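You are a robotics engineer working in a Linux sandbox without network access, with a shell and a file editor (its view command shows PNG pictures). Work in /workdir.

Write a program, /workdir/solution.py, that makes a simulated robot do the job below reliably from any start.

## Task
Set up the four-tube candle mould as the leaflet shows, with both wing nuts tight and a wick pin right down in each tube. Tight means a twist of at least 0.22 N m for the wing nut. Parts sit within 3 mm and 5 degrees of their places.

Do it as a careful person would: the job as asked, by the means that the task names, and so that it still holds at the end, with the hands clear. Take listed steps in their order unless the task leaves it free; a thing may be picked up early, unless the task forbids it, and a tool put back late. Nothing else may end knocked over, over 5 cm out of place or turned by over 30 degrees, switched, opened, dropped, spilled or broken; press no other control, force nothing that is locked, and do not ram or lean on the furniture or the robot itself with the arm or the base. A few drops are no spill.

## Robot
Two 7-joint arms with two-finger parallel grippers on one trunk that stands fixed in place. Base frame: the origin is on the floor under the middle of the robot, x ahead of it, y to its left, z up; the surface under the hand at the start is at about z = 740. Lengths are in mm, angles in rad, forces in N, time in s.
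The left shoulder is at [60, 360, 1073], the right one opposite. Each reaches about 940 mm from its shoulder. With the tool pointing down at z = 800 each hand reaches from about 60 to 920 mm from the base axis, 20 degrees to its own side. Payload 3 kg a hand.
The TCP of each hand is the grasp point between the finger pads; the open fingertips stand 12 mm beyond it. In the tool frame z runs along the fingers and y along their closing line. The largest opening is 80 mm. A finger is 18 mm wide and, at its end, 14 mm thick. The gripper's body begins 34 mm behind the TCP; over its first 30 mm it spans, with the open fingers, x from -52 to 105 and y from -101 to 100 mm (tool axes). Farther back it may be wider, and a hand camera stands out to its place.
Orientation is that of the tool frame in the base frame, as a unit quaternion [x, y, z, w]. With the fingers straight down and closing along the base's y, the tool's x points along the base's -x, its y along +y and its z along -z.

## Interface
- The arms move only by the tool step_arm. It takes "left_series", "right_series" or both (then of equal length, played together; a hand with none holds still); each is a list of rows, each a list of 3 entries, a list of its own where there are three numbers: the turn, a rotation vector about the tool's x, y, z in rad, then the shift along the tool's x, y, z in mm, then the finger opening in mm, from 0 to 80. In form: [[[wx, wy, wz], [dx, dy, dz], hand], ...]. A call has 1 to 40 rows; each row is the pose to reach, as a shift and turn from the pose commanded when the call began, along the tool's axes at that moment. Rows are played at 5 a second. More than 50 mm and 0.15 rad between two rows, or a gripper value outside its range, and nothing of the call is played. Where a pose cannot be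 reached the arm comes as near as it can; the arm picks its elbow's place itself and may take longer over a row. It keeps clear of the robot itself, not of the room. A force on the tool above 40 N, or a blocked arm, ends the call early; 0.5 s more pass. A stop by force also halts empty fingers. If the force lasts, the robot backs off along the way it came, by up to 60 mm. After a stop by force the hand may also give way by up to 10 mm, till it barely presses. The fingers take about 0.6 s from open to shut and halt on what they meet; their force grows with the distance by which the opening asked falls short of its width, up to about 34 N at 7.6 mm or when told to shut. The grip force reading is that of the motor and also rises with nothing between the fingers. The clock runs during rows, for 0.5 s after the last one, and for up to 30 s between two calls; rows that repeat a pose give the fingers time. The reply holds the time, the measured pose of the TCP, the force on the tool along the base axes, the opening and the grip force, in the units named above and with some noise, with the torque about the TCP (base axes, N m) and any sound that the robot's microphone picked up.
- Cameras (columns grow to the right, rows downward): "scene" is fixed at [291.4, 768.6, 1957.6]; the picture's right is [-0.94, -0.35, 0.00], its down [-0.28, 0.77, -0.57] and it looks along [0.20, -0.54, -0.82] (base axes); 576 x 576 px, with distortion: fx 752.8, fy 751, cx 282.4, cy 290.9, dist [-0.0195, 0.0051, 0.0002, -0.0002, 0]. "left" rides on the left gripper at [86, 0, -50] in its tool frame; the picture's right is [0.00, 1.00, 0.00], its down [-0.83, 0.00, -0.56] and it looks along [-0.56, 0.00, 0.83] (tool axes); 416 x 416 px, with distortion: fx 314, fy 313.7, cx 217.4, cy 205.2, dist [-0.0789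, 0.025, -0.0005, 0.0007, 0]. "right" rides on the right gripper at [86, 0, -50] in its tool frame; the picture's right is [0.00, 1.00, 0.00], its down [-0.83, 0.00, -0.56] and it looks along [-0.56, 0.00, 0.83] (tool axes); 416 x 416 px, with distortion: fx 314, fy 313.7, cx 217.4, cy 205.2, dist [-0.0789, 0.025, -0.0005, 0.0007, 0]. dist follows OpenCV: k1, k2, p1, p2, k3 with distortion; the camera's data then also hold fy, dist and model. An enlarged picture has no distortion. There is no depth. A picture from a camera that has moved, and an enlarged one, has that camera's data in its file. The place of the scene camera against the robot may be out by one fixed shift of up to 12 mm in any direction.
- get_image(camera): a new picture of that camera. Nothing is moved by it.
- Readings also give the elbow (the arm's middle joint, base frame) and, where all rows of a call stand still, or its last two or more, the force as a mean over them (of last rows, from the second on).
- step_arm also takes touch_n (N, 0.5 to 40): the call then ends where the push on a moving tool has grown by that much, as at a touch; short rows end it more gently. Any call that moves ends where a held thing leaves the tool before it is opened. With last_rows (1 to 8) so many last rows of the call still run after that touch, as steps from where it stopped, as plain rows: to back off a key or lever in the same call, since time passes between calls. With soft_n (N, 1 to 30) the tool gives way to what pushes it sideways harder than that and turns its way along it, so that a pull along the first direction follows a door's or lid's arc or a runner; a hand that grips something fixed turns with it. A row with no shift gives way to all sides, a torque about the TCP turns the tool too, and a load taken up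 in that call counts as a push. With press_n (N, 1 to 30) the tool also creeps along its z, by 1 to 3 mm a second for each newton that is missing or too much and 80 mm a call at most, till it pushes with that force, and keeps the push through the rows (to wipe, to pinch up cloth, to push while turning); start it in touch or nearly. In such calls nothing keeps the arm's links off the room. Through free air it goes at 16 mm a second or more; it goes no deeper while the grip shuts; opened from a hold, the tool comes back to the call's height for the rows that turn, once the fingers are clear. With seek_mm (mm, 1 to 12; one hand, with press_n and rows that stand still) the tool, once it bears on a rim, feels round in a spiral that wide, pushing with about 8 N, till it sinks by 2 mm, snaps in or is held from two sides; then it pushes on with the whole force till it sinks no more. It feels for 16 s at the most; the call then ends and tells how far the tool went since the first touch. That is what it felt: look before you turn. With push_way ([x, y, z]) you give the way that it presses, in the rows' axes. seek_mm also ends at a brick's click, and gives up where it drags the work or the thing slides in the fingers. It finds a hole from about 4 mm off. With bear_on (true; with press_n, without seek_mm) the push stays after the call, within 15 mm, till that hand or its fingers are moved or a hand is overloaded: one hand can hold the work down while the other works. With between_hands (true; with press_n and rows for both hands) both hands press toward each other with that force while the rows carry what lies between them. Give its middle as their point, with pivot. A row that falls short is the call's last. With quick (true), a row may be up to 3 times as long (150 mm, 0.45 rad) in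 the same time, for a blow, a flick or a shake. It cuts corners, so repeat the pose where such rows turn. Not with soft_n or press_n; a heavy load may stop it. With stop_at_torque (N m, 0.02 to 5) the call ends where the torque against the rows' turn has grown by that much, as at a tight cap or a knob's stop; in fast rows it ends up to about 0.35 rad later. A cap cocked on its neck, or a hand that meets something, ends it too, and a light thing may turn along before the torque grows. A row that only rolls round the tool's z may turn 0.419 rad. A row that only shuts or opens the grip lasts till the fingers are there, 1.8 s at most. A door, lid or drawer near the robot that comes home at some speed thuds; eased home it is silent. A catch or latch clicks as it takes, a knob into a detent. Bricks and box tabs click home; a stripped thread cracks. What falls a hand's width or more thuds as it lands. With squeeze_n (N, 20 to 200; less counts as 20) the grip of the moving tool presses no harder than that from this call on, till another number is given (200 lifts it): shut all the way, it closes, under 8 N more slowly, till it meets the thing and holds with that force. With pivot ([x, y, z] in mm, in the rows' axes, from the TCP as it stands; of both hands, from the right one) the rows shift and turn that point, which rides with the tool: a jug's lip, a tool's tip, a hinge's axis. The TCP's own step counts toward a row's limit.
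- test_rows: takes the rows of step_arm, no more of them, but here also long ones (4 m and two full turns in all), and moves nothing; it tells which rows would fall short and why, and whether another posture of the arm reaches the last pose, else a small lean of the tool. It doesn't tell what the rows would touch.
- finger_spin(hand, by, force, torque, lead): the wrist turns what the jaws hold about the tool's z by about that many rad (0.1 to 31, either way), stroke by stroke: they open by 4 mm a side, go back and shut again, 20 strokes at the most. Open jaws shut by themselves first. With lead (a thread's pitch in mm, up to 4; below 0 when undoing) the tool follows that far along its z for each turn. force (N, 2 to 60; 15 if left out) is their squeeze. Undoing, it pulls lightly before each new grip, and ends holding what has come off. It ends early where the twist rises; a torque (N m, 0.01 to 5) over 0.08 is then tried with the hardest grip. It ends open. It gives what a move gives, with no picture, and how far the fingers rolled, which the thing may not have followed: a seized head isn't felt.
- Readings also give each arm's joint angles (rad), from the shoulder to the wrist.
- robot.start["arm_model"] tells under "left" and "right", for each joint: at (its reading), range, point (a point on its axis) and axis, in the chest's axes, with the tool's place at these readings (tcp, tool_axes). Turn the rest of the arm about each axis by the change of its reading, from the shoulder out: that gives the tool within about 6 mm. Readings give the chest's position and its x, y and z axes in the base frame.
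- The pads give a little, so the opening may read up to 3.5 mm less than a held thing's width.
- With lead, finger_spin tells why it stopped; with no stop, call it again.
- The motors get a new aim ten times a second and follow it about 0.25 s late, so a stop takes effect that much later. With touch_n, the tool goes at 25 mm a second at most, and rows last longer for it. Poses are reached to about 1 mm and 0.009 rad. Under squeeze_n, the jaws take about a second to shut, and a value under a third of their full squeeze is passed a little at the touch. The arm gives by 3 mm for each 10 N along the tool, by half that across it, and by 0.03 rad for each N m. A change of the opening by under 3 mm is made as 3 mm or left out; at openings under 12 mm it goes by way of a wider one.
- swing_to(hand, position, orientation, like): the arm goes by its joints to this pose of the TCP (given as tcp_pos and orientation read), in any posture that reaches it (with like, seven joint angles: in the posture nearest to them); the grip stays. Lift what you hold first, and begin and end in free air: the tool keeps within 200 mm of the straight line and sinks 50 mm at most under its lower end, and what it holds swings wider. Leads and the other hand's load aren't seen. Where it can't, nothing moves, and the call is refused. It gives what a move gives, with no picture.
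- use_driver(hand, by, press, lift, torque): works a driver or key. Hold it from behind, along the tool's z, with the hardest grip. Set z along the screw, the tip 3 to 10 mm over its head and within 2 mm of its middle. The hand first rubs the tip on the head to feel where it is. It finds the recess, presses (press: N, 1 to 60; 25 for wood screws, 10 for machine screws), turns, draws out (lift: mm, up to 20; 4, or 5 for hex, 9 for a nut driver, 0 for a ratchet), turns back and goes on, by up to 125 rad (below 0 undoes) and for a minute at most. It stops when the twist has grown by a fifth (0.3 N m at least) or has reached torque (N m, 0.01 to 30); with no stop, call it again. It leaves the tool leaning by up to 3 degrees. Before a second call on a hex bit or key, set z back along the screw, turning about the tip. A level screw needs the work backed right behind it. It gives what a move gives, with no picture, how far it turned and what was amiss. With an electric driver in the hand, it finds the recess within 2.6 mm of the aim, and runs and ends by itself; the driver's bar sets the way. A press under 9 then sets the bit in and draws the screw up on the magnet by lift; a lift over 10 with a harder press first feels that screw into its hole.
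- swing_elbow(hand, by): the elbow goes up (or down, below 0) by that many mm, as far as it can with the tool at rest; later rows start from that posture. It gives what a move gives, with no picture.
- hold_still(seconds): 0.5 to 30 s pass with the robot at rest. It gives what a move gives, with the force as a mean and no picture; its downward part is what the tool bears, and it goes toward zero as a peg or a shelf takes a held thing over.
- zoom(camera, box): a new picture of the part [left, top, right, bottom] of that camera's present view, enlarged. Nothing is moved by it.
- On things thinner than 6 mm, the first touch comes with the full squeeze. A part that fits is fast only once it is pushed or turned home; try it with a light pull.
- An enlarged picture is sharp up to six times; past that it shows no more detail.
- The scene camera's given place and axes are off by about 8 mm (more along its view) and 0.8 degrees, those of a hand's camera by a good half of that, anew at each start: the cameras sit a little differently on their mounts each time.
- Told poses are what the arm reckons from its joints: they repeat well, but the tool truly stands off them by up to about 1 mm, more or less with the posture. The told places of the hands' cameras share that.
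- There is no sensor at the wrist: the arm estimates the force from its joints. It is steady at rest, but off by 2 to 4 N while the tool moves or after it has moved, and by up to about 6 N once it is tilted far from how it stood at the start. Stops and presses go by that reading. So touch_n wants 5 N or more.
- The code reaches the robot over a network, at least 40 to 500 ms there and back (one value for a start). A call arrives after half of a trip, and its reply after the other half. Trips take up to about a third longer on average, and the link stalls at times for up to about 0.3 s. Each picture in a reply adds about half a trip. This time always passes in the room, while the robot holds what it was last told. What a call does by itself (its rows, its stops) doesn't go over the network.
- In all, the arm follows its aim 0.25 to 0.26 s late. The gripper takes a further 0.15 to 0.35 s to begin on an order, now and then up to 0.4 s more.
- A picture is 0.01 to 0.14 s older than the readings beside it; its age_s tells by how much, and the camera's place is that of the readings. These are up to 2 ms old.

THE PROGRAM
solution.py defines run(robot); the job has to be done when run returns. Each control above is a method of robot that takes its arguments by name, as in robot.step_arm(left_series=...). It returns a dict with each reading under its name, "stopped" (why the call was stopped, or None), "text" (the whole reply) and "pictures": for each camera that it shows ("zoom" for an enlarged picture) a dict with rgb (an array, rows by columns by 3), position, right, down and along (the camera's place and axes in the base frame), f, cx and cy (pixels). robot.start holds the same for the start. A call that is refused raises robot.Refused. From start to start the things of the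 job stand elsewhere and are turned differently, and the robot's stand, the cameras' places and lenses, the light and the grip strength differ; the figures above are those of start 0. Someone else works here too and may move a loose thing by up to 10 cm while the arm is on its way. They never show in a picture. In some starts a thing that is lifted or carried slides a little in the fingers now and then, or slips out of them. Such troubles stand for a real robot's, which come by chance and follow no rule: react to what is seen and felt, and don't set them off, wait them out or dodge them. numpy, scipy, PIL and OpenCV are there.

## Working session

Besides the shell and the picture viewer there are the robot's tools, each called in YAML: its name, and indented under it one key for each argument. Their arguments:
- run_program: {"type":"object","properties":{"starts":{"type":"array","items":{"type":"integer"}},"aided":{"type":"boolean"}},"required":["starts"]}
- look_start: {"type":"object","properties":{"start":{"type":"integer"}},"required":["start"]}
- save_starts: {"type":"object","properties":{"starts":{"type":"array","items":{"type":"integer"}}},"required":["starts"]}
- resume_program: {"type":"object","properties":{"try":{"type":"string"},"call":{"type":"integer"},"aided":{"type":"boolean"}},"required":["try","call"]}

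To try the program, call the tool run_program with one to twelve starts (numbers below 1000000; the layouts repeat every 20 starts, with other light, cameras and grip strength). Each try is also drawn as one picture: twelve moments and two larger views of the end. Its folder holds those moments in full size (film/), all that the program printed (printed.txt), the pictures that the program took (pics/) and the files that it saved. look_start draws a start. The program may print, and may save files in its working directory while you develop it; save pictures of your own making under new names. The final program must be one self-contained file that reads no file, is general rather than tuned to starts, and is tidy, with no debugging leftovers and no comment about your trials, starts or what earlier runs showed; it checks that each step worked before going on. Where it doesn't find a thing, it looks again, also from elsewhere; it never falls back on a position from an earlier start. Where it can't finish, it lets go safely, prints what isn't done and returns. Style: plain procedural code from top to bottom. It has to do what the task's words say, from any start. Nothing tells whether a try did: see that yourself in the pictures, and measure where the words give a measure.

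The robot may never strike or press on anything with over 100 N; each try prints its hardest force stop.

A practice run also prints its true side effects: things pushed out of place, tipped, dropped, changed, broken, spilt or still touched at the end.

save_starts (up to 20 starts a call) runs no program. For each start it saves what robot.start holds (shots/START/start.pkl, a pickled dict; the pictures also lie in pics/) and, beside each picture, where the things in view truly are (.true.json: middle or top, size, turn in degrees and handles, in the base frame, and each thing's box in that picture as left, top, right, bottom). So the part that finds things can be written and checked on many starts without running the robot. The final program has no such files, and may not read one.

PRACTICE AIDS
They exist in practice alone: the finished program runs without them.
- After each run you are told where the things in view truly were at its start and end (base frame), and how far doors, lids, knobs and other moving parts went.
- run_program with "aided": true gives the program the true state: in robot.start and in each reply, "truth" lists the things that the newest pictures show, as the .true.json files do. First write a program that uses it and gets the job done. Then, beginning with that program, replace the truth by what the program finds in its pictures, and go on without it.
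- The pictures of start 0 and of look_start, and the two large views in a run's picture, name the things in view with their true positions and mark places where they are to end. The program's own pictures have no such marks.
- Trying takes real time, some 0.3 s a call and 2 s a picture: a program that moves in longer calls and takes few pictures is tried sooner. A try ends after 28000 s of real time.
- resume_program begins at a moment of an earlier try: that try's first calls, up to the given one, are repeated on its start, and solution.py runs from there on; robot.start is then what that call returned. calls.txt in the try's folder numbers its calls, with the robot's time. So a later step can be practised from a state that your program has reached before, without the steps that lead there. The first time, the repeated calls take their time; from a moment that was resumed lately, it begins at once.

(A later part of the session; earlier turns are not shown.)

```bash
cd /workdir && cat src/70_handle.py src/75_nuts.py src/90_run.py
```

```text
# ---------------------------------------------------------------- taking and putting

# For each part: the height of its seat in the frame, how far above that it enters, and round which height and how
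# widely the mould's edges are looked at to aim it.
SEATS = {"former": (6.0, 8.0, 14, 48), "tube": (24.0, 12.0, 28, 32), "trough": (128.0, 35.0, 134, 170),
         "spacer": (137.2, 25.6, 156, 14), "nut": (154.2, 8.6, 158, 14), "pin": (137.2, 122.0, 137, 40)}
# How far a held thing may have slid along and swung round the tool's axes, the likeliest first.
HELD_SLACKS = ((1.5, 0.4, 1.5, 0.7, 2.5, 0.7), (2, 0.4, 9, 0.7, 2.5, 0.7), (5, 0.4, 6, 1, 10, 1), (6, 1, 6, 5, 18, 6))


def mould():
    return things("frame")[0]["place"]


def has_slipped(hand):
    return bool(ARM[hand]["held"]) and ARM[hand]["opening"] < max(ARM[hand]["width"] - 6, 0.4 * ARM[hand]["width"])


def check_hold(hand):
    if has_slipped(hand):
        raise Trouble("the %s slipped out of the fingers" % ARM[hand]["held"]["kind"])


def creep(robot, hand, *targets, stride=2.0, touch=7.0):
    """Go on slowly, as far as the last pose or till something is touched."""
    move(robot, hand, *targets, stride=stride, touch_n=touch)
    check_hold(hand)


def press(robot, hand, poses, force, **options):
    """Go through tool poses while pushing straight down."""
    play(robot, {hand: poses}, press_n=force, push_way=(-ARM[hand]["pose"][2, :3]).tolist(), **options)
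    check_hold(hand)


def tips_height(tool):
    return apply(tool, [[-9, 0, 12], [9, 0, 12]])[:, 2].min()


def rise_over(thing, tool, way):
    """How far the tool has to draw back for its fingertips to be level with a thing's top."""
    return (skin_of(thing)[:, 2].max() - tips_height(tool)) / way[2]


def take(robot, plan):
    """Come over a thing, see exactly where it is, grip it and lift it."""
    hand, thing, target = plan["hand"], plan["thing"], plan["tool"]
    kind, way = thing["kind"], way_out(target, plan["slanted"])
    rise = rise_over(thing, target, way)
    back = max(RUN_IN * plan["slanted"], rise + 20)
    travel(robot, hand, shifted(target, back * way), plan["opening"])
    if plan["slanted"]:
        go(robot, hand, shifted(target, (rise + 20) * way), stride=15.0)
    before, views = thing["place"], [close_up(robot, hand, skin_of(thing))]
    fit(thing, views, np.array(thing["slack"]) * [1, 1, 0.25, 1, 1, 1])
    if kind == "pin" and upright(thing):
        fit_spin(thing, views, 90)
    seen = thing["place"] @ np.linalg.inv(before) @ target
    target = pose(seen[:3, 3], rot_z(heading(seen[:3, 1]) - heading(target[:3, 1])) @ target[:3, :3])
    target[2, 3] = max(target[2, 3] - 0.7, plan["tool"][2, 3])
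    there, moved = support(thing, views) > 0.5, not alike(target, plan["tool"], 2, 10)
    if not there or moved and gap_cost(target, plan["slanted"], plan["opening"], surroundings(thing)) > 9:
        go(robot, hand, shifted(plan["tool"], back * way), stride=15.0)
        if not there:
            forget(thing)
        raise Trouble("the %s is no longer where it was seen" % kind)
    creep(robot, hand, shifted(target, (rise + 4) * way), target, stride=4.0, touch=8.0)
    if is_at(hand, target, 3):
        if tips_height(target) < floor_at(target[:3, 3]) + 2 and not upright(thing):
            creep(robot, hand, shifted(target, -4 * UP), stride=1.0, touch=6.0)
            target = ARM[hand]["pose"]
        fingers(robot, hand, 0)
    if not max(plan["width"] - 4.5, 0.6) < ARM[hand]["opening"] < plan["width"] + 2.5:
        fingers(robot, hand, plan["opening"])
        go(robot, hand, shifted(ARM[hand]["pose"], back * way), stride=15.0)
        forget(thing)
        raise Trouble("the fingers did not get hold of the %s" % kind)
    plan["origin"], thing["moves"] = thing["place"], thing.get("moves", 0) + 1
    ARM[hand].update(held=thing, hold=np.linalg.inv(target) @ thing["place"], width=ARM[hand]["opening"])
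    lift = 70 if kind == "pin" and upright(thing) else back - 15
    go(robot, hand, shifted(target, 4 * UP), shifted(target, 4 * UP + lift * way), stride=10.0)


def sight_held(hand, view):
    """Correct where the held thing sits in the fingers, where it may have slid or swung, and tell whether it shows."""
    thing, tool = ARM[hand]["held"], ARM[hand]["pose"]
    check_hold(hand)
    is_pin, guess = thing["kind"] == "pin", thing["place"]
    views = [dict(view, focus=tool[:3, 3], reach=65) if is_pin else view]
    best, place = support(thing, views), guess
    for rank, slack in enumerate(HELD_SLACKS):
        if rank == 0 or best < (0.55 if is_pin else 0.68):
            thing["place"] = guess
            fit(thing, views, slack, tool)
            if is_pin:
                fit_spin(thing, views, 30)
                fit(thing, views, HELD_SLACKS[0], tool)
            worth = support(thing, views) - 0.03 * rank
            best, place = (worth, thing["place"]) if worth > best else (best, place)
    known = best > (0.44 if is_pin else 0.52)
    thing["place"] = place if known else guess
    ARM[hand]["hold"] = np.linalg.inv(tool) @ thing["place"]
    return known


def sight_mould(view, focus, reach, doubt):
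    """Correct the mould's place by its edges round a point, and tell whether they are there."""
    frame, views = things("frame")[0], [dict(view, focus=focus, reach=reach)]
    before = frame["place"]
    while len(outline_in(views[0], frame)[0]) < 28 and views[0]["reach"] < 100:
        views[0]["reach"] += 12
    frame["place"] = shifted(before, (TABLE - before[2, 3]) * UP)
    fit(frame, views, doubt * np.array([1, 1, 0.4, 0, 0, 0.33 if reach > 100 else 0.07]), pose(focus))
    there = support(frame, views) > 0.4
    frame["place"] = frame["place"] if there else before
    carry_parts(frame)
    return there


def over(hand, place, height):
    """The tool pose that brings the held thing so high over a place."""
    return shifted(place @ np.linalg.inv(ARM[hand]["hold"]), height * UP)


def height_over(thing, seat):
    return thing["place"][2, 3] - (mould() @ seat)[2, 3]


def line_up(robot, hand, seat):
    """Bring the held part just over the height at which it enters its seat, by looking at both."""
    part = ARM[hand]["held"]
    _, entry, mouth, reach = SEATS[part["kind"]]
    inward = np.sign(mould()[:2, 1] @ ([60, 360 * SIDE[hand]] - mould()[:2, 3]))
    beside = pose([0, 50 * inward * (part["kind"] == "trough"), 0])
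    travel(robot, hand, over(hand, mould() @ beside @ seat, entry + 32))
    for first in (True, False):
        focus = apply(mould(), [seat[0, 3], 0, mouth])
        view = close_up(robot, hand, np.concatenate([skin_of(part), focus + ring(min(reach, 80), 0, 5)[0]]))
        if not sight_held(hand, view):
            raise Trouble("the %s does not sit in the fingers as it should" % part["kind"])
        if (first or part["kind"] != "trough") and not sight_mould(view, focus, reach, 1.5 if first else 0.5):
            find_frame(robot)
            raise Trouble("the mould was not where it had been seen")
        if first:
            go(robot, hand, over(hand, mould() @ seat, entry + 18), over(hand, mould() @ seat, entry + 12), stride=10.0)


def let_go(robot, hand):
    """Open the fingers and draw them up from the thing."""
    thing = ARM[hand]["held"]
    ARM[hand]["held"] = None
    fingers(robot, hand, int(ARM[hand]["width"]) + 10)
    go(robot, hand, shifted(ARM[hand]["pose"], (rise_over(thing, ARM[hand]["pose"], UP) + 25) * UP), stride=10.0)


def spun_like(goal, thing):
    """A place turned about its own axis as a thing is, which may have rolled in the fingers."""
    return goal @ pose([0, 0, 0], rot_z(heading(thing["place"][:3, 0] @ goal[:3, :3])))


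def set_down(robot, hand, goal, tool):
    """Put the held part down on the table for the time being, with the tool in about the given pose."""
    part = ARM[hand]["held"]
    travel(robot, hand, shifted(tool, 35 * UP))
    known = sight_held(hand, close_up(robot, hand, skin_of(part)))
    goal = spun_like(goal, part) if goal[2, 2] > 0.8 else shifted(part["place"], (goal - part["place"])[:3, 3])
    creep(robot, hand, over(hand, goal, 10), over(hand, goal, -3))
    if known and skin_of(part)[:, 2].min() > floor_at(goal[:3, 3]) + 12:
        go(robot, hand, over(hand, goal, 32), stride=15.0)
        raise Trouble("something is in the way of the %s" % part["kind"])
    let_go(robot, hand)
    part.update(place=goal, slack=(4, 4, 4, 8, 8, 8), studied=False)
    if goal[2, 2] > 0.8:
        part["place"] = pose([goal[0, 3], goal[1, 3], floor_at(goal[:3, 3])], rot_z(heading(goal[:3, 0])))
        part["slack"] = (4, 4, 0, 0, 0, 0 if part["kind"] in TURNED else 12)
    if not known:
        forget(part)
        raise Trouble("the %s was put down unseen" % part["kind"])


def feed_pin(robot, hand, goal):
    """Lower the held pin to a place in a tube; if its tip lands beside the former's funnel, try to either side."""
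    pin, seat = ARM[hand]["held"], seat_of("pin", 0)
    level = shifted(goal, (mould() @ seat - goal)[2, 3] * UP)
    across = unit(np.cross(ARM[hand]["pose"][:3, 1], UP))
    for offset in (0, 7, -7, 12, -12):
        aside, height = shifted(level, offset * across), height_over(pin, seat)
        creep(robot, hand, over(hand, aside, height), over(hand, aside, 14), over(hand, goal, 0), stride=4.0)
        if height_over(pin, seat) < 16.5:
            return
        go(robot, hand, shifted(ARM[hand]["pose"], 10 * UP), stride=5.0)
    go(robot, hand, over(hand, level, height_over(pin, seat)), over(hand, level, SEATS["pin"][1] + 32), stride=10.0)
    raise Trouble("the pin did not find its way into the former")


def stand_in_tube(robot, hand, goal, tool):
    """Stand a pin that is held from the side in a tube, from where it can be taken from above."""
    pin = ARM[hand]["held"]
    travel(robot, hand, shifted(tool, (SEATS["pin"][1] + 30) * UP))
    if not sight_held(hand, close_up(robot, hand, skin_of(pin))):
        raise Trouble("the pin does not sit in the fingers as it should")
    goal = spun_like(goal, pin)
    feed_pin(robot, hand, goal)
    let_go(robot, hand)
    pin["place"] = pose([goal[0, 3], goal[1, 3], mould()[2, 3] + SEATS["pin"][0]], rot_z(heading(goal[:3, 0])))
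    pin["slack"] = (4, 4, 4, 1, 1, 22)


def sits_right(robot, hand, part, seat):
    """Whether a picture shows a part in its seat; if so it counts as a part of the mould from now on."""
    views, spin = [close_up(robot, hand, skin_of(part))], 0 if part["kind"] in TURNED else 3
    for guess in (mould() @ seat, part["place"]):
        part["place"], part["slack"] = guess, (1.5, 1.5, 2, 3, 3, spin)
        fit(part, views, part["slack"])
        if part["kind"] == "pin":
            fit_spin(part, views, 90)
        if support(part, views) > 0.5:
            if alike(part["place"], mould() @ seat, 2.6, 3.5):
                part["seat"] = seat
                carry_parts(things("frame")[0])
            break
    return "seat" in part


def put_in(robot, hand, seat):
    """Lower the held part into its seat, feeling for the way in if it catches, and let go."""
    part = ARM[hand]["held"]
    kind, entry = part["kind"], SEATS[part["kind"]][1]
    line_up(robot, hand, seat)
    if kind == "pin":
        feed_pin(robot, hand, shifted(mould() @ seat, -5 * UP))
    else:
        creep(robot, hand, over(hand, mould() @ seat, entry + 3), over(hand, mould() @ seat, -5))
    for _ in range(2):
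        if height_over(part, seat) > 2:
            press(robot, hand, [ARM[hand]["pose"]] * 3, 10, seek_mm=2.5)
    if height_over(part, seat) > (6 if kind == "pin" else entry - 4):
        go(robot, hand, shifted(ARM[hand]["pose"], (entry + 25 - height_over(part, seat)) * UP), stride=10.0)
        raise Trouble("the %s did not go in" % kind)
    let_go(robot, hand)
    if not sits_right(robot, hand, part, seat):
        raise Trouble("the %s does not sit right" % kind)


# ---------------------------------------------------------------- the wing nuts

THREAD = 1.25
# The twist to be felt, in N m: the 0.22 that is asked for, and a margin for the error of the reading.
TIGHT = 0.36
FIRST_TURN = 165
# The tool's pose in a nut's frame with the fingers shut on the hub, one on each side of the wings.
FLAT_GRIP = pose([0, 0, 15.5], tool_down(0))


def best_sweep(hands, nut, seat, grip, span):
    """The first hand that can turn a nut clockwise by a span of degrees, and the nut's seat at the start; or None."""
    around, seats = surroundings(nut), spun(seat, 15)
    for hand in hands:
        tools = [mould() @ place @ grip for place in seats]
        costs = np.array([pose_cost(hand, tool, False, 52, around, np.inf) for tool in tools])
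        totals = np.full(len(seats), np.inf)
        for k in range(len(seats)):
            window = k - np.arange(span // 15 + 1)
            if tool_yaw(hand, tools[k]) > tool_yaw(hand, tools[window[-1]]):
                totals[k] = costs[window].max() + costs[window].mean()
        if np.isfinite(totals.min()):
            return hand, seats[totals.argmin()]
    return None, None


def start_nut(robot, hand, seat):
    """Set the held nut on its stud and turn it till a light pull shows that the thread has caught."""
    nut = ARM[hand]["held"]
    _, seat = best_sweep([hand], nut, seat, np.linalg.inv(ARM[hand]["hold"]), FIRST_TURN)
    if seat is None:
        raise Trouble("there is no room to start the wing nut")
    line_up(robot, hand, seat)
    creep(robot, hand, over(hand, mould() @ seat, SEATS["nut"][1] + 3), over(hand, mould() @ seat, 0), stride=1.0)
    turns = [nudge([0, 0, 0, 0, 0, -angle], pose(nut["place"][:3, 3])) for angle in np.linspace(0, FIRST_TURN, 22)]
    press(robot, hand, [each @ ARM[hand]["pose"] for each in turns], 5)
    low = ARM[hand]["pose"]
    creep(robot, hand, shifted(low, 7 * UP), stride=1.0)
    if not is_at(hand, low, 3.5):
        go(robot, hand, shifted(ARM[hand]["pose"], 25 * UP), stride=10.0)
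        raise Trouble("the wing nut did not catch its thread")
    nut["seat"] = np.linalg.inv(mould()) @ pose(nut["place"][:3, 3], rot_z(heading(nut["place"][:3, 0])))
    nut["hand"] = hand
    let_go(robot, hand)


def sight_nut(robot, hand, nut):
    """Correct a nut's height on its stud and the way its wings point."""
    views, guess = [close_up(robot, hand, skin_of(nut))], nut["place"]
    for spin in (12, 45, 90, 135):
        nut["place"] = guess @ pose([0, 0, 0], rot_z(spin))
        fit(nut, views, (0.6, 0.6, 0.8, 0, 0, 18))
        fit(nut, views, (0.3, 0.3, 0.4, 0, 0, 4))
        if support(nut, views) > 0.55:
            nut["place"] = pose([*guess[:2, 3], (guess[2, 3] + nut["place"][2, 3]) / 2], nut["place"][:3, :3])
            nut["seat"] = np.linalg.inv(mould()) @ nut["place"]
            return
    nut["place"] = guess
    raise Trouble("the wing nut does not show on its stud")


def roll_to(robot, hand, yaw, step, **options):
    """Roll an upright tool round its own axis to a yaw, and return the twist that it feels there at rest."""
    angle = tool_yaw(hand, ARM[hand]["pose"]) - yaw
    count = int(abs(angle) / step) + 1
    rolls = [pose([0, 0, 0], rot_z(angle * min(k / count, 1))) for k in range(1, count + 3)]
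    play(robot, {hand: [ARM[hand]["pose"] @ roll for roll in rolls]}, **options)
    return ARM[hand]["moment"][2]


def stroke(robot, hand, nut, last, idle):
    """Grip a nut and turn it as far as the last yaw, or till it is tight; let go, and return its twist."""
    yaw = first = tool_yaw(hand, ARM[hand]["pose"])
    height, twist = height_over(nut, seat_of("nut", 0)), idle
    fingers(robot, hand, 0)
    for _ in range(40):
        if 11 < ARM[hand]["opening"] < 19 and yaw > last + 3 and twist - idle < TIGHT + 0.1:
            if twist - idle > 0.1:
                twist = roll_to(robot, hand, yaw - 5, 6)
            else:
                roll_to(robot, hand, last, 22 if height > 2 else 7, stop_at_torque=0.6)
                twist = roll_to(robot, hand, tool_yaw(hand, ARM[hand]["pose"]) - 3, 6)
            yaw = tool_yaw(hand, ARM[hand]["pose"])
    held = ARM[hand]["pose"]
    fingers(robot, hand, 54)
    pulled = (held - ARM[hand]["pose"])[:2, 3]
    nut["place"] = pose(nut["place"][:3, 3] + [*(0.6 * pulled), -min(THREAD * (first - yaw) / 360, max(height, 0))],
                        rot_z(yaw - first) @ nut["place"][:3, :3])
    return twist


def tighten(robot, nut):
    """Run a nut down its stud, half a turn at a time, till the twist that it takes shows it to be tight."""
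    span = 210
    carry_parts(things("frame")[0])
    hand, first = best_sweep([nut["hand"], OTHER[nut["hand"]]], nut, nut["seat"], FLAT_GRIP, span)
    if hand is None:
        raise Trouble("there is no room to tighten the wing nut")
    last, idle = tool_yaw(hand, mould() @ first @ FLAT_GRIP) - span, None

    def astride():
        yaw = last + span - (last + span - heading(nut["place"][:3, 0])) % 180
        return pose(apply(nut["place"], FLAT_GRIP[:3, 3]), tool_down(yaw))

    travel(robot, hand, shifted(astride(), 40 * UP), 54)
    sight_nut(robot, hand, nut)
    go(robot, hand, shifted(astride(), 40 * UP), shifted(astride(), 20 * UP))
    for _ in range(26):
        roll_to(robot, hand, tool_yaw(hand, astride()), 22)
        go(robot, hand, astride(), stride=8.0)
        twist = stroke(robot, hand, nut, last, ARM[hand]["moment"][2] if idle is None else idle)
        idle = ARM[hand]["moment"][2]
        sight_nut(robot, hand, nut)
        if twist - idle > TIGHT:
            nut["tight"] = height_over(nut, seat_of("nut", 0)) < 2
            break
    go(robot, hand, shifted(ARM[hand]["pose"], 45 * UP), stride=10.0)
    if not nut.get("tight"):
        raise Trouble("the wing nut did not come tight on its spacer")


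# ---------------------------------------------------------------- the job

STEPS = ([(kind, SLOTS[k]) for kind in ("former", "tube") for k in (0, 3, 1, 2)] + [("trough", 0.0)]
         + [(kind, x) for kind in ("spacer", "nut") for x in STUDS] + [("pin", x) for x in SLOTS])


def is_done(kind, x):
    return any(kind != "nut" or part.get("tight") for part in seated(kind, x))


def deliver(robot, plan):
    """Bring the held part where the plan wants it, or back where it was if that has failed three times."""
    hand, part = plan["hand"], plan["thing"]
    plan["tries"] = plan.get("tries", 0) + 1
    if plan["tries"] > 3 and (part["kind"] != "pin" or plan["origin"][2, 2] < 0.8):
        set_down(robot, hand, plan["origin"], plan["tool"])
    elif plan["seat"] is None and part["kind"] == "pin" and plan["goal"][2, 2] > 0.8:
        stand_in_tube(robot, hand, plan["goal"], plan["end"])
    elif plan["seat"] is None:
        set_down(robot, hand, plan["goal"], plan["end"])
    elif part["kind"] == "nut":
        start_nut(robot, hand, plan["seat"])
    else:
        put_in(robot, hand, plan["seat"])


def recover(robot, plan):
    """Find out what a failed move has left behind, and look for whatever is lost."""
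    note(robot.hold_still(seconds=1.5))
    if plan:
        FAILED_POSES.extend((plan["hand"], plan[end]) for end in ("tool", "end"))
    if plan and has_slipped(plan["hand"]):
        hand, part = plan["hand"], plan["thing"]
        let_go(robot, hand)
        close = plan["seat"] is not None and np.linalg.norm((part["place"] - mould() @ plan["seat"])[:2, 3]) < 15
        if not (close and sits_right(robot, hand, part, plan["seat"])):
            forget(part)
    find_missing(robot)


def fill_seat(robot, kind, x):
    """Do one step of the leaflet, in as many moves and tries as it takes."""
    plan, failed = None, False
    for _ in range(14):
        try:
            if failed:
                recover(robot, plan)
            if not seated(kind, x):
                if not (plan and ARM[plan["hand"]]["held"]):
                    plan = None
                    for part in things(kind):
                        if not upright(part) and not part.get("studied"):
                            look_closely(robot, part)
                    plan = next_move(kind, x)
                    take(robot, plan)
                deliver(robot, plan)
            if kind == "nut" and seated(kind, x):
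                tighten(robot, seated(kind, x)[0])
            failed = False
        except (Trouble, robot.Refused) as trouble:
            print("Setback:", trouble)
            failed = True
        if is_done(kind, x):
            return
    raise Trouble("too many setbacks with the %s" % kind)


def withdraw(robot, hand):
    """Lower anything still held till it rests, let go of it, and take the hand out of the way."""
    try:
        if ARM[hand]["held"]:
            drop = skin_of(ARM[hand]["held"])[:, 2].min() - TABLE
            move(robot, hand, shifted(ARM[hand]["pose"], -(drop + 3) * UP), stride=4.0, touch_n=6.0)
            let_go(robot, hand)
        park(robot, hand)
    except (Trouble, robot.Refused) as trouble:
        print("The %s hand stays where it is: %s" % (hand, trouble))


def run(robot):
    wake(robot)
    try:
        survey(robot)
        find_missing(robot)
        if lacking("frame"):
            raise Trouble("the mould's frame was not found")
        for kind, x in STEPS:
            fill_seat(robot, kind, x)
    except (Trouble, robot.Refused) as trouble:
        print("Stopped:", trouble)
    for hand in HANDS:
        withdraw(robot, hand)
    left = ["%s at %+.0f mm" % step for step in STEPS if not is_done(*step)]
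    print("Not done: " + ", ".join(left) if left else "The mould is set up.")
```

```bash
cd /workdir && cat src/10_core.py src/60_look.py; cat dev/t_fall.py; cat dev/dbg.py; cat dev/build.sh
```

```text
"""Set up the four-tube candle mould: tip formers, tubes, trough, spacers, wing nuts and wick pins, in that order.

The hands' cameras find each thing by matching the edges and colours of its shape. For each seat in the mould a hand
and a grip are chosen that keep clear of everything else; a fallen part is stood up first. Each part is lined up by
sight, lowered by touch and looked at again in its seat, and a step that has failed is taken up anew.

Lengths are in mm and angles in degrees, but for joint angles; poses are 4 x 4 matrices in the base frame.
"""
import cv2
import numpy as np
from scipy.optimize import least_squares
from scipy.spatial.transform import Rotation

HANDS = ("left", "right")
OTHER = {"left": "right", "right": "left"}
SIDE = {"left": 1.0, "right": -1.0}
UP = np.array([0.0, 0.0, 1.0])
TABLE = 740.0
TRAY = TABLE + 4.0

ARM = {hand: {"grip": 80.0, "mount": np.zeros(6), "held": None} for hand in HANDS}
WORLD = {}
THINGS = []
FAILED_POSES = []
HAND_SKINS = {}


class Trouble(Exception):
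    """A step did not work out."""


# ---------------------------------------------------------------- geometry

def turn(axis, degrees):
    return Rotation.from_rotvec(np.radians(degrees) * np.asarray(axis, float)).as_matrix()


def rot_z(degrees):
    return turn(UP, degrees)


def pose(position, rotation=np.eye(3)):
    matrix = np.eye(4)
    matrix[:3, :3], matrix[:3, 3] = rotation, position
    return matrix


def apply(matrix, points):
    return np.asarray(points, float) @ matrix[:3, :3].T + matrix[:3, 3]


def shifted(matrix, offset):
    return pose(matrix[:3, 3] + offset, matrix[:3, :3])


def unit(vectors):
    return vectors / (np.linalg.norm(vectors, axis=-1, keepdims=True) + 1e-12)


def heading(vector):
    return np.degrees(np.arctan2(vector[1], vector[0]))


def wrap(degrees, period=360.0):
    return (degrees + period / 2) % period - period / 2


def alike(first, second, millimetres, degrees):
    """Whether two poses differ by less than a distance and an angle."""
    cosine = (np.trace(first[:3, :3].T @ second[:3, :3]) - 1) / 2
    return np.linalg.norm(first[:3, 3] - second[:3, 3]) < millimetres and cosine > np.cos(np.radians(degrees))


def tool_down(yaw, pitch=0.0):
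    """Fingers down; a positive pitch lifts the camera and points the fingers to its side."""
    return rot_z(yaw) @ np.diag([-1.0, 1.0, -1.0]) @ turn([0, 1, 0], pitch)


def middle_yaw(hand, matrix):
    """The yaw at which the wrist is in the middle of its roll, at the place of a tool pose."""
    return heading(matrix[:3, 3] - [60, 360 * SIDE[hand], 0]) - 45 * SIDE[hand]


def tool_yaw(hand, matrix):
    """The yaw of a tool pose, counted within the span that the wrist can roll through."""
    middle = middle_yaw(hand, matrix)
    return middle + wrap(heading(matrix[:3, 1]) - 90 - middle)


# ---------------------------------------------------------------- arms

def forward(hand, angles):
    """The tool's pose, and each joint's axis and a point on it, at these joint angles."""
    model = WORLD["arm_model"][hand]
    turns = Rotation.from_rotvec(unit(np.array(model["axis"])) * (angles - model["at"])[:, None]).as_matrix()
    chain, axes, points = pose(WORLD["chest"]), [], []
    for axis, point, rotation in zip(model["axis"], model["point"], turns):
        axes.append(chain[:3, :3] @ axis)
        points.append(apply(chain, point))
        chain = chain @ pose(point - rotation @ point, rotation)
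    return chain @ pose(model["tcp"], np.array(model["tool_axes"]).T), np.array(axes), np.array(points)


def posture(hand, target, near=None, swivel=0.0):
    """Joint angles for a tool pose, clear of the joint limits; None if there are none.

    The elbow is on top, unless the search sets out from angles near by, or swivel lets it wander sideways.
    """
    low, high = (np.array(WORLD["arm_model"][hand]["range"]) + [0.04, -0.04]).T
    low[3] = 0.6 if near is None else min(0.6, near[3])
    azimuth = middle_yaw(hand, target) + 45 * SIDE[hand]
    roll = SIDE[hand] * (tool_yaw(hand, target) - azimuth)
    elbow_on_top = np.array([-SIDE[hand] * np.radians(azimuth), 0.3, 0, 2.0, 0, 0.8, np.radians(roll)])
    angles = elbow_on_top if near is None else near
    ease, misses = np.array([1, 1, swivel, 1, 1, 1, 1]), [np.inf] * 4
    while len(misses) < 5 or misses[-1] < 0.8 * misses[-5]:
        tool, axes, points = forward(hand, angles)
        error = np.r_[(target[:3, 3] - tool[:3, 3]) / 300,
                      Rotation.from_matrix(target[:3, :3] @ tool[:3, :3].T).as_rotvec()]
        misses.append(np.linalg.norm(error))
        if misses[-1] < 0.003:
            return angles
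        free, motions = ease, np.c_[np.cross(axes, tool[:3, 3] - points) / 300, axes].T
        for _ in range(2):
            jacobian = motions * free
            step = free * (jacobian.T @ np.linalg.solve(jacobian @ jacobian.T + 0.002 * np.eye(6), error))
            free = free * ~((angles <= low) & (step < 0) | (angles >= high) & (step > 0))
        angles = np.clip(angles + step * 0.5 / max(0.5, np.abs(step).max()), low, high)
    return None


def any_posture(hand, target, near=None):
    angles = posture(hand, target, near)
    return posture(hand, target, near, 0.4) if angles is None else angles


def hand_boxes(opening):
    """Boxes in the tool frame that hold the hand: four for the fingers, then the rest."""
    inner = opening / 2
    spans = [((-9, inner, -9), (9, inner + 14, 12)), ((-9, -inner - 14, -9), (9, -inner, 12)),
             ((-11, inner, -36), (11, inner + 27, -9)), ((-11, -inner - 27, -36), (11, -inner, -9)),
             ((-22, -103, -102), (22, 103, -34)), ((-53, -19, -80), (-20, 19, -38)),
             ((74, -17, -78), (110, 17, -38)), ((20, -12, -90), (80, 12, -55))]
    return np.array(spans, float)


def note(reply):
    """Keep the readings of a reply."""
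    for hand in HANDS:
        rotation = Rotation.from_quat(reply[hand + "_orientation"]).as_matrix()
        ARM[hand].update(pose=pose(reply[hand + "_tcp_pos"], rotation),
                         opening=reply[hand + "_opening"],
                         force=np.array(reply[hand + "_wrist_force"]),
                         moment=np.array(reply[hand + "_moment"]),
                         angles=np.array(reply[hand + "_joint angles"]))
        if ARM[hand]["held"]:
            ARM[hand]["held"]["place"] = ARM[hand]["pose"] @ ARM[hand]["hold"]
    return reply


def path(hand, start, end, stride=35.0):
    """Tool poses along a straight line, rolling the way round that the wrist allows."""
    yaws = tool_yaw(hand, start), tool_yaw(hand, end)
    first, last = rot_z(-yaws[0]) @ start[:3, :3], rot_z(-yaws[1]) @ end[:3, :3]
    lean = Rotation.from_matrix(last @ first.T).as_rotvec()
    shift = end[:3, 3] - start[:3, 3]
    roll = wrap(yaws[1] - yaws[0]) if alike(start, end, np.inf, 70) else yaws[1] - yaws[0]
    count = int(max(np.linalg.norm(shift) / stride, (np.radians(abs(roll)) + np.linalg.norm(lean)) / 0.13)) + 1
    return [pose(start[:3, 3] + share * shift,
                 rot_z(yaws[0] + share * roll) @ Rotation.from_rotvec(share * lean).as_matrix() @ first)
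            for share in np.arange(1, count + 1) / count]


def play(robot, paths, **options):
    """Play a list of tool poses for one hand or both, and return why it stopped, if it did."""
    length = max(len(poses) for poses in paths.values())
    bases = {hand: ARM[hand]["pose"] for hand in paths}
    done = 0
    while done < length:
        series, count = {}, min(40, length - done)
        for hand, poses in paths.items():
            steps = [np.linalg.inv(bases[hand]) @ poses[min(k, len(poses) - 1)] for k in range(done, done + count)]
            turns = [Rotation.from_matrix(step[:3, :3]).as_rotvec() for step in steps]
            series[hand] = [[w.tolist(), step[:3, 3].tolist(), float(ARM[hand]["grip"])]
                            for w, step in zip(turns, steps)]
            count = min([count] + [k + 1 for k, w in enumerate(turns) if np.linalg.norm(w) > 2.9])
        reply = note(robot.step_arm(**{hand + "_series": rows[:count] for hand, rows in series.items()}, **options))
        if reply["stopped"]:
            return reply["stopped"]
        done += count
        bases = {hand: poses[min(done, len(poses)) - 1] for hand, poses in paths.items()}
    return None


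def move(robot, hand, *targets, stride=35.0, rest=1, **options):
    """Go through the given tool poses in straight lines."""
    poses, start = [], ARM[hand]["pose"]
    for target in targets:
        poses += path(hand, start, target, stride)
        start = target
    return play(robot, {hand: poses + poses[-1:] * rest}, **options)


def fingers(robot, hand, opening):
    ARM[hand]["grip"] = opening
    play(robot, {hand: [ARM[hand]["pose"]]})


def is_at(hand, target, millimetres):
    return alike(ARM[hand]["pose"], target, millimetres, 3)


# ---------------------------------------------------------------- cameras

def view_of(hand, picture):
    """A picture together with the place of its camera, as told."""
    left, _, right = np.linalg.svd(np.array([picture["right"], picture["down"], picture["along"]]).T)
    return {"hand": hand, "rgb": np.asarray(picture["rgb"]), "told": pose(picture["position"], left @ right),
            "focal": np.array([picture["f"], picture.get("fy", picture["f"])]),
            "centre": np.array([picture["cx"], picture["cy"]]) - 0.5,
            "dist": np.array(picture.get("dist", np.zeros(5)), float),
            "tool": ARM[hand]["pose"], "opening": ARM[hand]["opening"]}


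def mounted(view, mount):
    """The view with its camera's true place: mount is a shift in mm and a turn in 1/300 rad."""
    return dict(view, camera=view["told"] @ pose(mount[:3], Rotation.from_rotvec(mount[3:] / 300).as_matrix()))


def project(view, points):
    local = (np.asarray(points, float) - view["camera"][:3, 3]) @ view["camera"][:3, :3]
    depth = np.maximum(local[..., 2], 1e-3)
    x, y = np.clip(local[..., 0] / depth, -1.5, 1.5), np.clip(local[..., 1] / depth, -1.5, 1.5)
    k1, k2, p1, p2, k3 = view["dist"]
    r2 = x * x + y * y
    scale = 1 + r2 * (k1 + r2 * (k2 + r2 * k3))
    bent = np.stack([x * scale + 2 * p1 * x * y + p2 * (r2 + 2 * x * x),
                     y * scale + p1 * (r2 + 2 * y * y) + 2 * p2 * x * y], -1)
    return view["centre"] + view["focal"] * bent


def rays(view, pixels):
    flat = (np.asarray(pixels, float).reshape(-1, 1, 2) - view["centre"]) / view["focal"]
    flat = cv2.undistortPoints(flat, np.eye(3), view["dist"]).reshape(-1, 2)
    return unit(np.c_[flat, np.ones(len(flat))] @ view["camera"][:3, :3].T)


def picture(robot, hand):
    return mounted(view_of(hand, robot.get_image(camera=hand)["pictures"][hand]), ARM[hand]["mount"])


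def close_up(robot, hand, points, margin=12.0):
    """An enlarged picture that takes in these points, as far as the camera sees them."""
    lens = ARM[hand]["lens"]
    now = mounted(dict(lens, told=ARM[hand]["pose"] @ np.linalg.inv(lens["tool"]) @ lens["told"]), ARM[hand]["mount"])
    size = lens["rgb"].shape[0]
    pixels = np.clip(project(now, points).reshape(-1, 2), 0, size)
    half = np.clip(np.ptp(pixels, axis=0).max() / 2 + margin, size / 12, size / 2)
    middle = np.clip((pixels.min(0) + pixels.max(0)) / 2, half, size - half)
    reply = robot.zoom(camera=hand, box=[int(round(v)) for v in np.r_[middle - half, middle + half]])
    return mounted(view_of(hand, reply["pictures"]["zoom"]), ARM[hand]["mount"])


def aim(point, distance, yaw, pitch):
    """The tool pose from which the hand's camera looks at a point."""
    rotation, eye, gaze = tool_down(yaw, pitch), np.array([86, 0, -50]), np.array([-0.5625, 0, 0.8268])
    return pose(np.asarray(point, float) - rotation @ (eye + distance * gaze), rotation)


def wake(robot):
    """Keep what the start tells about the arms and their cameras."""
    WORLD["arm_model"] = robot.start["arm_model"]
    WORLD["chest"] = np.array(robot.start["chest position"])
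    note(robot.start)
    for hand in HANDS:
        ARM[hand]["lens"] = view_of(hand, robot.start["pictures"][hand])


# ---------------------------------------------------------------- looking round

MIDDLES = {"left": (520, 340), "right": (520, -280)}
# What there is to find, how many, and on which hand's side it is sought first.
STOCK = {"leaflet": (1, None), "frame": (1, None), "left tray": (1, "left"), "right tray": (1, "right"),
         "tube": (4, "left"), "former": (4, "left"), "block": (1, "right"), "trough": (1, "right"),
         "pin": (4, "right"), "spacer": (2, "right"), "nut": (2, "right")}


def lacking(kind):
    return STOCK[kind][0] - len(things(kind))


def forget(thing):
    WORLD["last seen"] = middle_of(thing)[:2]
    THINGS[:] = [other for other in THINGS if other is not thing]


def survey(robot):
    """Picture the table from several sides, learn how the cameras sit, and find the things."""
    views = {hand: [] for hand in HANDS}
    for x, distance, yaw, pitch in ((520, 430, 0, 32), (720, 480, 0, 5), (520, 430, -90, 20), (540, 430, -170, 25),
                                    (520, 430, 60, 15)):
        targets = {hand: aim([x, MIDDLES[hand][1], TRAY], distance, yaw * SIDE[hand], pitch) for hand in HANDS}
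        paths = {hand: path(hand, ARM[hand]["pose"], targets[hand]) for hand in HANDS}
        stopped = play(robot, {hand: poses + poses[-1:] * 2 for hand, poses in paths.items()})
        if stopped:
            raise Trouble("the hands were stopped while looking round (%s)" % stopped)
        for hand in HANDS:
            views[hand].append(picture(robot, hand))
    for hand in HANDS:
        go(robot, hand, aim([560, 40, TRAY], 470, -20 * SIDE[hand], 15))
        views[hand].append(picture(robot, hand))
        go(robot, hand, PARK[hand])
        ARM[hand]["mount"] = calibrate(views[hand], MIDDLES[hand])
        views[hand] = [mounted(view, ARM[hand]["mount"]) for view in views[hand]]
    between = [views[hand][k] for hand in HANDS for k in (1, -1)]
    search(table_map(between, (760, 0), (150, 330)), "leaflet", 1)
    charts = {None: table_map(between, (560, 30), (200, 260)), "left": table_map(views["left"], (560, 330), (300, 240)),
              "right": table_map(views["right"], (600, -290), (340, 260))}
    for kind, (_, side) in STOCK.items():
        if lacking(kind):
            search(charts[side], kind, lacking(kind))


def stations(robot, point, distance, count):
    """Aim the nearer hand's camera at a point on the table from so many sides, giving the hand at each."""
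    hand = "left" if point[1] > 0 else "right"
    for yaw, pitch in ((0, 28), (-70, 15), (-130, 24), (55, 15), (-20, 0), (20, 10), (-90, 30)):
        target = aim([point[0], point[1], TRAY], distance, yaw * SIDE[hand], pitch)
        if count and route(hand, target):
            travel(robot, hand, target, None if ARM[hand]["held"] else 80)
            count -= 1
            yield hand


def look_closely(robot, part):
    """See exactly how a fallen part lies, from two sides."""
    views = [close_up(robot, hand, skin_of(part), 20) for hand in stations(robot, middle_of(part), 330, 2)]
    for slack in ((3, 3, 3, 5, 5, 12), (1, 1, 1, 2, 2, 5)):
        fit(part, views, slack, part["place"])
    if views and support(part, views) < 0.45:
        forget(part)
        raise Trouble("the %s is not where it was thought to lie" % part["kind"])
    part.update(slack=(2, 2, 2, 1.5, 1.5, 2), studied=True)


def has_gone(thing, views):
    """Whether pictures that take in a loose thing's place show that it is not there."""
    if thing["kind"] in ("frame", "leaflet") or "seat" in thing or any(ARM[hand]["held"] is thing for hand in HANDS):
        return False
    views = [view for view in views if in_sight(view, project(view, skin_of(thing))).mean() > 0.9]
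    return sum(len(outline_in(view, thing)[0]) > 25 for view in views) > 1 and support(thing, views) < 0.25


def find_missing(robot):
    """Look for the things that are not known, first where one was last seen, then further and further from there."""
    near = WORLD.get("last seen", np.array([560.0, 0.0]))
    spots = [np.array([x, y]) for x in (450, 700) for y in (-330, -90, 150, 390)]
    for spot in [near] + sorted(spots, key=lambda spot: np.linalg.norm(spot - near)):
        if any(lacking(kind) for kind in STOCK):
            chart = table_map([picture(robot, hand) for hand in stations(robot, spot, 420, 4)], spot, (230, 230))
            THINGS[:] = [thing for thing in THINGS if not has_gone(thing, chart["views"])]
            for kind in STOCK:
                if lacking(kind) and chart["views"]:
                    search(chart, kind, lacking(kind))


def find_frame(robot):
    """Find the frame anew after it has been moved."""
    old = things("frame")[0]
    forget(old)
    find_missing(robot)
    if lacking("frame"):
        THINGS.append(old)
    frame = things("frame")[0]
    if frame["place"][:3, 0] @ old["place"][:3, 0] < 0:
        frame["place"] = frame["place"] @ pose([0, 0, 0], rot_z(180))
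    carry_parts(frame)
import sys; sys.path.insert(0,'dev')
from t_plan import *
TIPS={'former':[0,90,90,121,180],'tube':[90,90,0],'trough':[0],'spacer':[0,90,90],'nut':[0,90,90],'pin':[88]}
def scatter(seed):
    rng=np.random.default_rng(seed); s=seed%20; S[0]=seed
    load(s); THINGS[:]=pickle.load(open('tmp/things%d.pkl'%s,'rb')); FAILED_POSES.clear()
    for t in things('pin'):
        if abs(depth_of(t))<4: t['place']=shifted(t['place'],depth_of(t)*UP)
    for h in HANDS: ARM[h]['held']=None; sethand(h,PARK[h])
    k=rng.choice(17,p=np.array([1]*8+[1]+[2.5]*4+[1.5]*4)/25)
    for kind,x in STEPS[:k]:
        th=[t for t in things(kind) if 'seat' not in t][0]; th['seat']=seat_of(kind,x); th['place']=mould()@th['seat']
    kind,x=STEPS[k]; loose=[t for t in things(kind) if 'seat' not in t]; th=loose[0]
    # the others of its kind go in first
    xs=[xx for kk,xx in STEPS[k:] if kk==kind]
    for t,xx in zip(loose[1:],xs): t['seat']=seat_of(kind,xx); t['place']=mould()@t['seat']
    x=xs[-1]; H=relief(clutter(th),1,0); o=middle_of(th); tip=rng.choice(TIPS[kind])
    while True:
        c=o+(mould()[:3,3]-o)*rng.random()*(rng.random()<0.35)+rng.normal(size=3)*55
        R=rot_z(rng.uniform(0,360))@turn([1,0,0],tip)@rot_z(rng.choice([-16.5,16.5]) if kind=='nut' else 0 if kind in('pin','trough') else 20)
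        p=SHAPES[kind]['edges']@R.T; th['place']=pose([*(c[:2]-p.mean(0)[:2]),floor_at(c)-p[:,2].min()],R)
        q=skin_of(th)
        if clear_of(H,q*[1,1,0]+(floor_at(c)+1)*UP) and in_room(q-[0,15,0]) and q[:,0].min()>270: break
    return th,kind,x,tip
def fall(seed):
    th,kind,x,tip=scatter(seed); o=[]; t0=time.time(); c=middle_of(th)
    for k in range(7):
        try: P=next_move(kind,x)
        except Trouble: o.append('NONE'); break
        t=P['thing']; tube=t['kind']=='pin' and P['goal'][2,2]>.8
        if P['seat'] is not None: o.append(do(P,SEATS[kind][1]+32)); break
        o.append('~'+do(P,32+122*tube)); g=P['goal']; t['place']=g
        if g[2,2]>0.8: t['place']=pose([*g[:2,3],TABLE+137.2 if tube else floor_at(g[:3,3])],rot_z(heading(g[:3,0])))
    else: o.append('LOOP')
    print(seed,kind,tip,c[:2].astype(int),'%.0fs'%(time.time()-t0),' '.join(o),flush=True)
if __name__=='__main__':
    with Pool(2) as p: p.map(fall,eval(sys.argv[1]),1)

# ======== development only
import pickle, glob, os, time as _time, traceback
np.set_printoptions(precision=2, suppress=True, linewidth=200)
LOG = open('log.txt', 'w'); DBG = {'n': 0, 'time': 0, 'quiet': False, 'pic': 0, 'views': []}
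def log(*a):
    print('[%d %.0f]' % (DBG['n'], DBG['time']), *a, file=LOG, flush=True)
_print = print
def print(*a, **k):
    _print(*a, **k)
    if 'file' not in k: log('PRINT', *a)
class Spy:
    def __init__(s, robot): s.r = robot; s.start = robot.start; s.Refused = robot.Refused
    def __getattr__(s, name):
        def call(**k):
            r = getattr(s.r, name)(**k); DBG['n'] += 1; DBG['time'] = r.get('time', DBG['time']); DBG['last'] = r
            opts = {a: b for a, b in k.items() if not a.endswith(('_series', '_way', 'position', 'like', 'orientation'))}
            if name not in ('get_image', 'zoom') and (r.get('stopped') or opts or 'sound' in r['text'] or 'heard' in r['text']):
                h = k.get('hand') or ('left' if 'left_series' in k else 'right')
                extra = [l for l in r['text'].split('\n') if not l.startswith(('left_', 'right_', 'time', 'chest', 'left joints', 'right joints'))]
                log(name, h[0], opts, 'pos', np.array(r.get(h + '_tcp_pos')), 'F', np.array(r.get(h + '_wrist_force')), 'M', np.array(r.get(h + '_moment')), 'open', r.get(h + '_opening'), '|', ' '.join(extra).replace('the force on the tool changed by as much as was asked', 'touch').split('; the commanded pose now')[0][:200])
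            return r
        return call
_fit = fit
def fit(thing, views, slack, pivot=None):
    before = thing['place']; _fit(thing, views, slack, pivot)
    if DBG['quiet']: return
    P = pose(skin_of(thing).mean(0)) if pivot is None else pivot
    d = np.linalg.inv(P) @ thing['place'] @ np.linalg.inv(before) @ P
    v = views[-1]; im = cv2.resize(v['rgb'], None, fx=1.5, fy=1.5, interpolation=cv2.INTER_CUBIC)
    for p in np.rint((outline_in(v, thing)[1] + .5) * 1.5 - .5).astype(int): im[max(p[1], 0):p[1] + 1, max(p[0], 0):p[0] + 1] = (255, 255, 0)
    DBG['pic'] += 1; os.makedirs('fits', exist_ok=True); cv2.imwrite('fits/%03d.jpg' % DBG['pic'], im[..., ::-1])
    pickle.dump(dict(views=views, thing=[k for k, t in enumerate(THINGS) if t is thing], THINGS=THINGS, before=before, slack=slack, pivot=pivot, me=thing), open('fits/%03d.pkl' % DBG['pic'], 'wb'))
    log('  fit#%d' % DBG['pic'], thing['kind'], 'held' if any(ARM[h]['held'] is thing for h in HANDS) else '', d[:3, 3], np.degrees(Rotation.from_matrix(d[:3, :3]).as_rotvec()), 'sup %.2f' % support(thing, views), 'at', thing['place'][:3, 3])
_search = search
def search(chart, kind, count):
    DBG['quiet'] = True; r = _search(chart, kind, count); DBG['quiet'] = False
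    log('search', kind, count, [(np.round(middle_of(t)).astype(int).tolist(), int(np.degrees(np.arccos(np.clip(t['place'][2, 2], -1, 1))))) for t in r]); return r
_take = take
def take(robot, plan):
    T = plan['tool']
    log('TAKE', plan['thing']['kind'], plan['hand'], 'cost %.1f lean %.0f yaw %.0f' % (plan['cost'], lean_of(T), tool_yaw(plan['hand'], T)), 'slanted' * plan['slanted'], 'open', plan['opening'], T[:3, 3], 'to seat' if plan['seat'] is not None else 'to rest %s tip %.0f' % (plan['goal'][:3, 3], np.degrees(np.arccos(plan['goal'][2, 2] * .99999))))
    _take(robot, plan); log('  width', ARM[plan['hand']]['opening'])
def checkpoint(tag):
    pickle.dump(dict(ARM=ARM, WORLD=WORLD, THINGS=THINGS, time=DBG['time'], n=DBG['n'], tag=tag), open('state_%04d.pkl' % DBG['n'], 'wb')); log('CHECKPOINT', tag)
def restore(robot):
    if robot.start.get('time', 0) < 0.5: return False
    for f in sorted(glob.glob('/workdir/runs/*/state_*.pkl'), reverse=True):
        S = pickle.load(open(f, 'rb'))
        if abs(S['time'] - robot.start['time']) < 2 and all(np.linalg.norm(S['ARM'][h]['pose'][:3, 3] - robot.start[h + '_tcp_pos']) < 1 for h in HANDS):
            ARM.update(S['ARM']); WORLD.update(S['WORLD']); THINGS[:] = S['THINGS']; DBG.update(n=S['n'], time=S['time']); note(robot.start); log('RESTORED', f); return True
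    raise RuntimeError('no state for time %s' % robot.start['time'])

_fill_seat = fill_seat
def fill_seat(robot, kind, x):
    if is_done(kind, x): return
    checkpoint('%s %d' % (kind, x)); _fill_seat(robot, kind, x)
_fingers = fingers
def fingers(robot, hand, opening):
    _fingers(robot, hand, opening)
    if opening == 0 and not 11 < ARM[hand]['opening'] < 19: log('  shut', ARM[hand]['opening'])
_let_go = let_go
def let_go(robot, hand):
    log('  let go', ARM[hand]['held']['kind'], ARM[hand]['held']['place'][:3, 3], 'F', ARM[hand]['force']); _let_go(robot, hand)
_roll_to, _stroke = roll_to, stroke
def roll_to(robot, hand, yaw, step, **o):
    m = _roll_to(robot, hand, yaw, step, **o)
    if ARM[hand]['opening'] < 30 and not o: log('     M %.2f' % m, 'yaw %.0f' % tool_yaw(hand, ARM[hand]['pose']), 'open', ARM[hand]['opening'], 'F', ARM[hand]['force'])
    return m
def stroke(robot, hand, nut, last, idle):
    y = tool_yaw(hand, ARM[hand]['pose']); m = _stroke(robot, hand, nut, last, idle)
    log('  STROKE %s from %.0f twist %.2f idle %.2f' % (hand, y, m - ARM[hand]['moment'][2], ARM[hand]['moment'][2]), 'nut', nut['place'][:3, 3], 'h %.1f' % height_over(nut, seat_of('nut', 0))); return m
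_wake, _survey, _run = wake, survey, run
def run(robot):
    global wake, survey
    robot = Spy(robot); t0 = _time.time()
    if restore(robot): wake = survey = lambda robot: None
    try: _run(robot)
    except Exception: print(traceback.format_exc())
    checkpoint('end'); log('REAL %.0f s, cpu %.0f s' % (_time.time() - t0, _time.process_time()))

_go = go
def go(robot, hand, *targets, stride=30.0):
    try:
        _go(robot, hand, *targets, stride=stride)
        q = posture(hand, ARM[hand]['pose'])
        if q is None or np.abs(q - ARM[hand]['angles']).max() > 0.7: log('   posture', hand, ARM[hand]['pose'][:3, 3], ARM[hand]['angles'], q)
    except Trouble:
        d = np.linalg.inv(targets[-1]) @ ARM[hand]['pose']
        log('GO FAILED', targets[-1][:3, 3], 'miss', d[:3, 3], np.degrees(Rotation.from_matrix(d[:3, :3]).as_rotvec()), ARM[hand]['angles'], DBG['last']['text'][-300:].replace('\n', ' ')); raise
_route = route
def route(hand, target):
    r = _route(hand, target)
    if r is None: log('NO ROUTE', hand, target[:3, 3]); pickle.dump(dict(ARM=ARM, WORLD=WORLD, THINGS=THINGS, hand=hand, target=target), open('noroute_%04d.pkl' % DBG['n'], 'wb'))
    return r
#!/bin/bash
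cd /workdir; cat src/*.py > solution.py; for f in "$@"; do cat dev/$f.py >> solution.py; done; python3 -m py_compile solution.py && python3 -m pyflakes solution.py 2>/dev/null | head; wc -l solution.py
```

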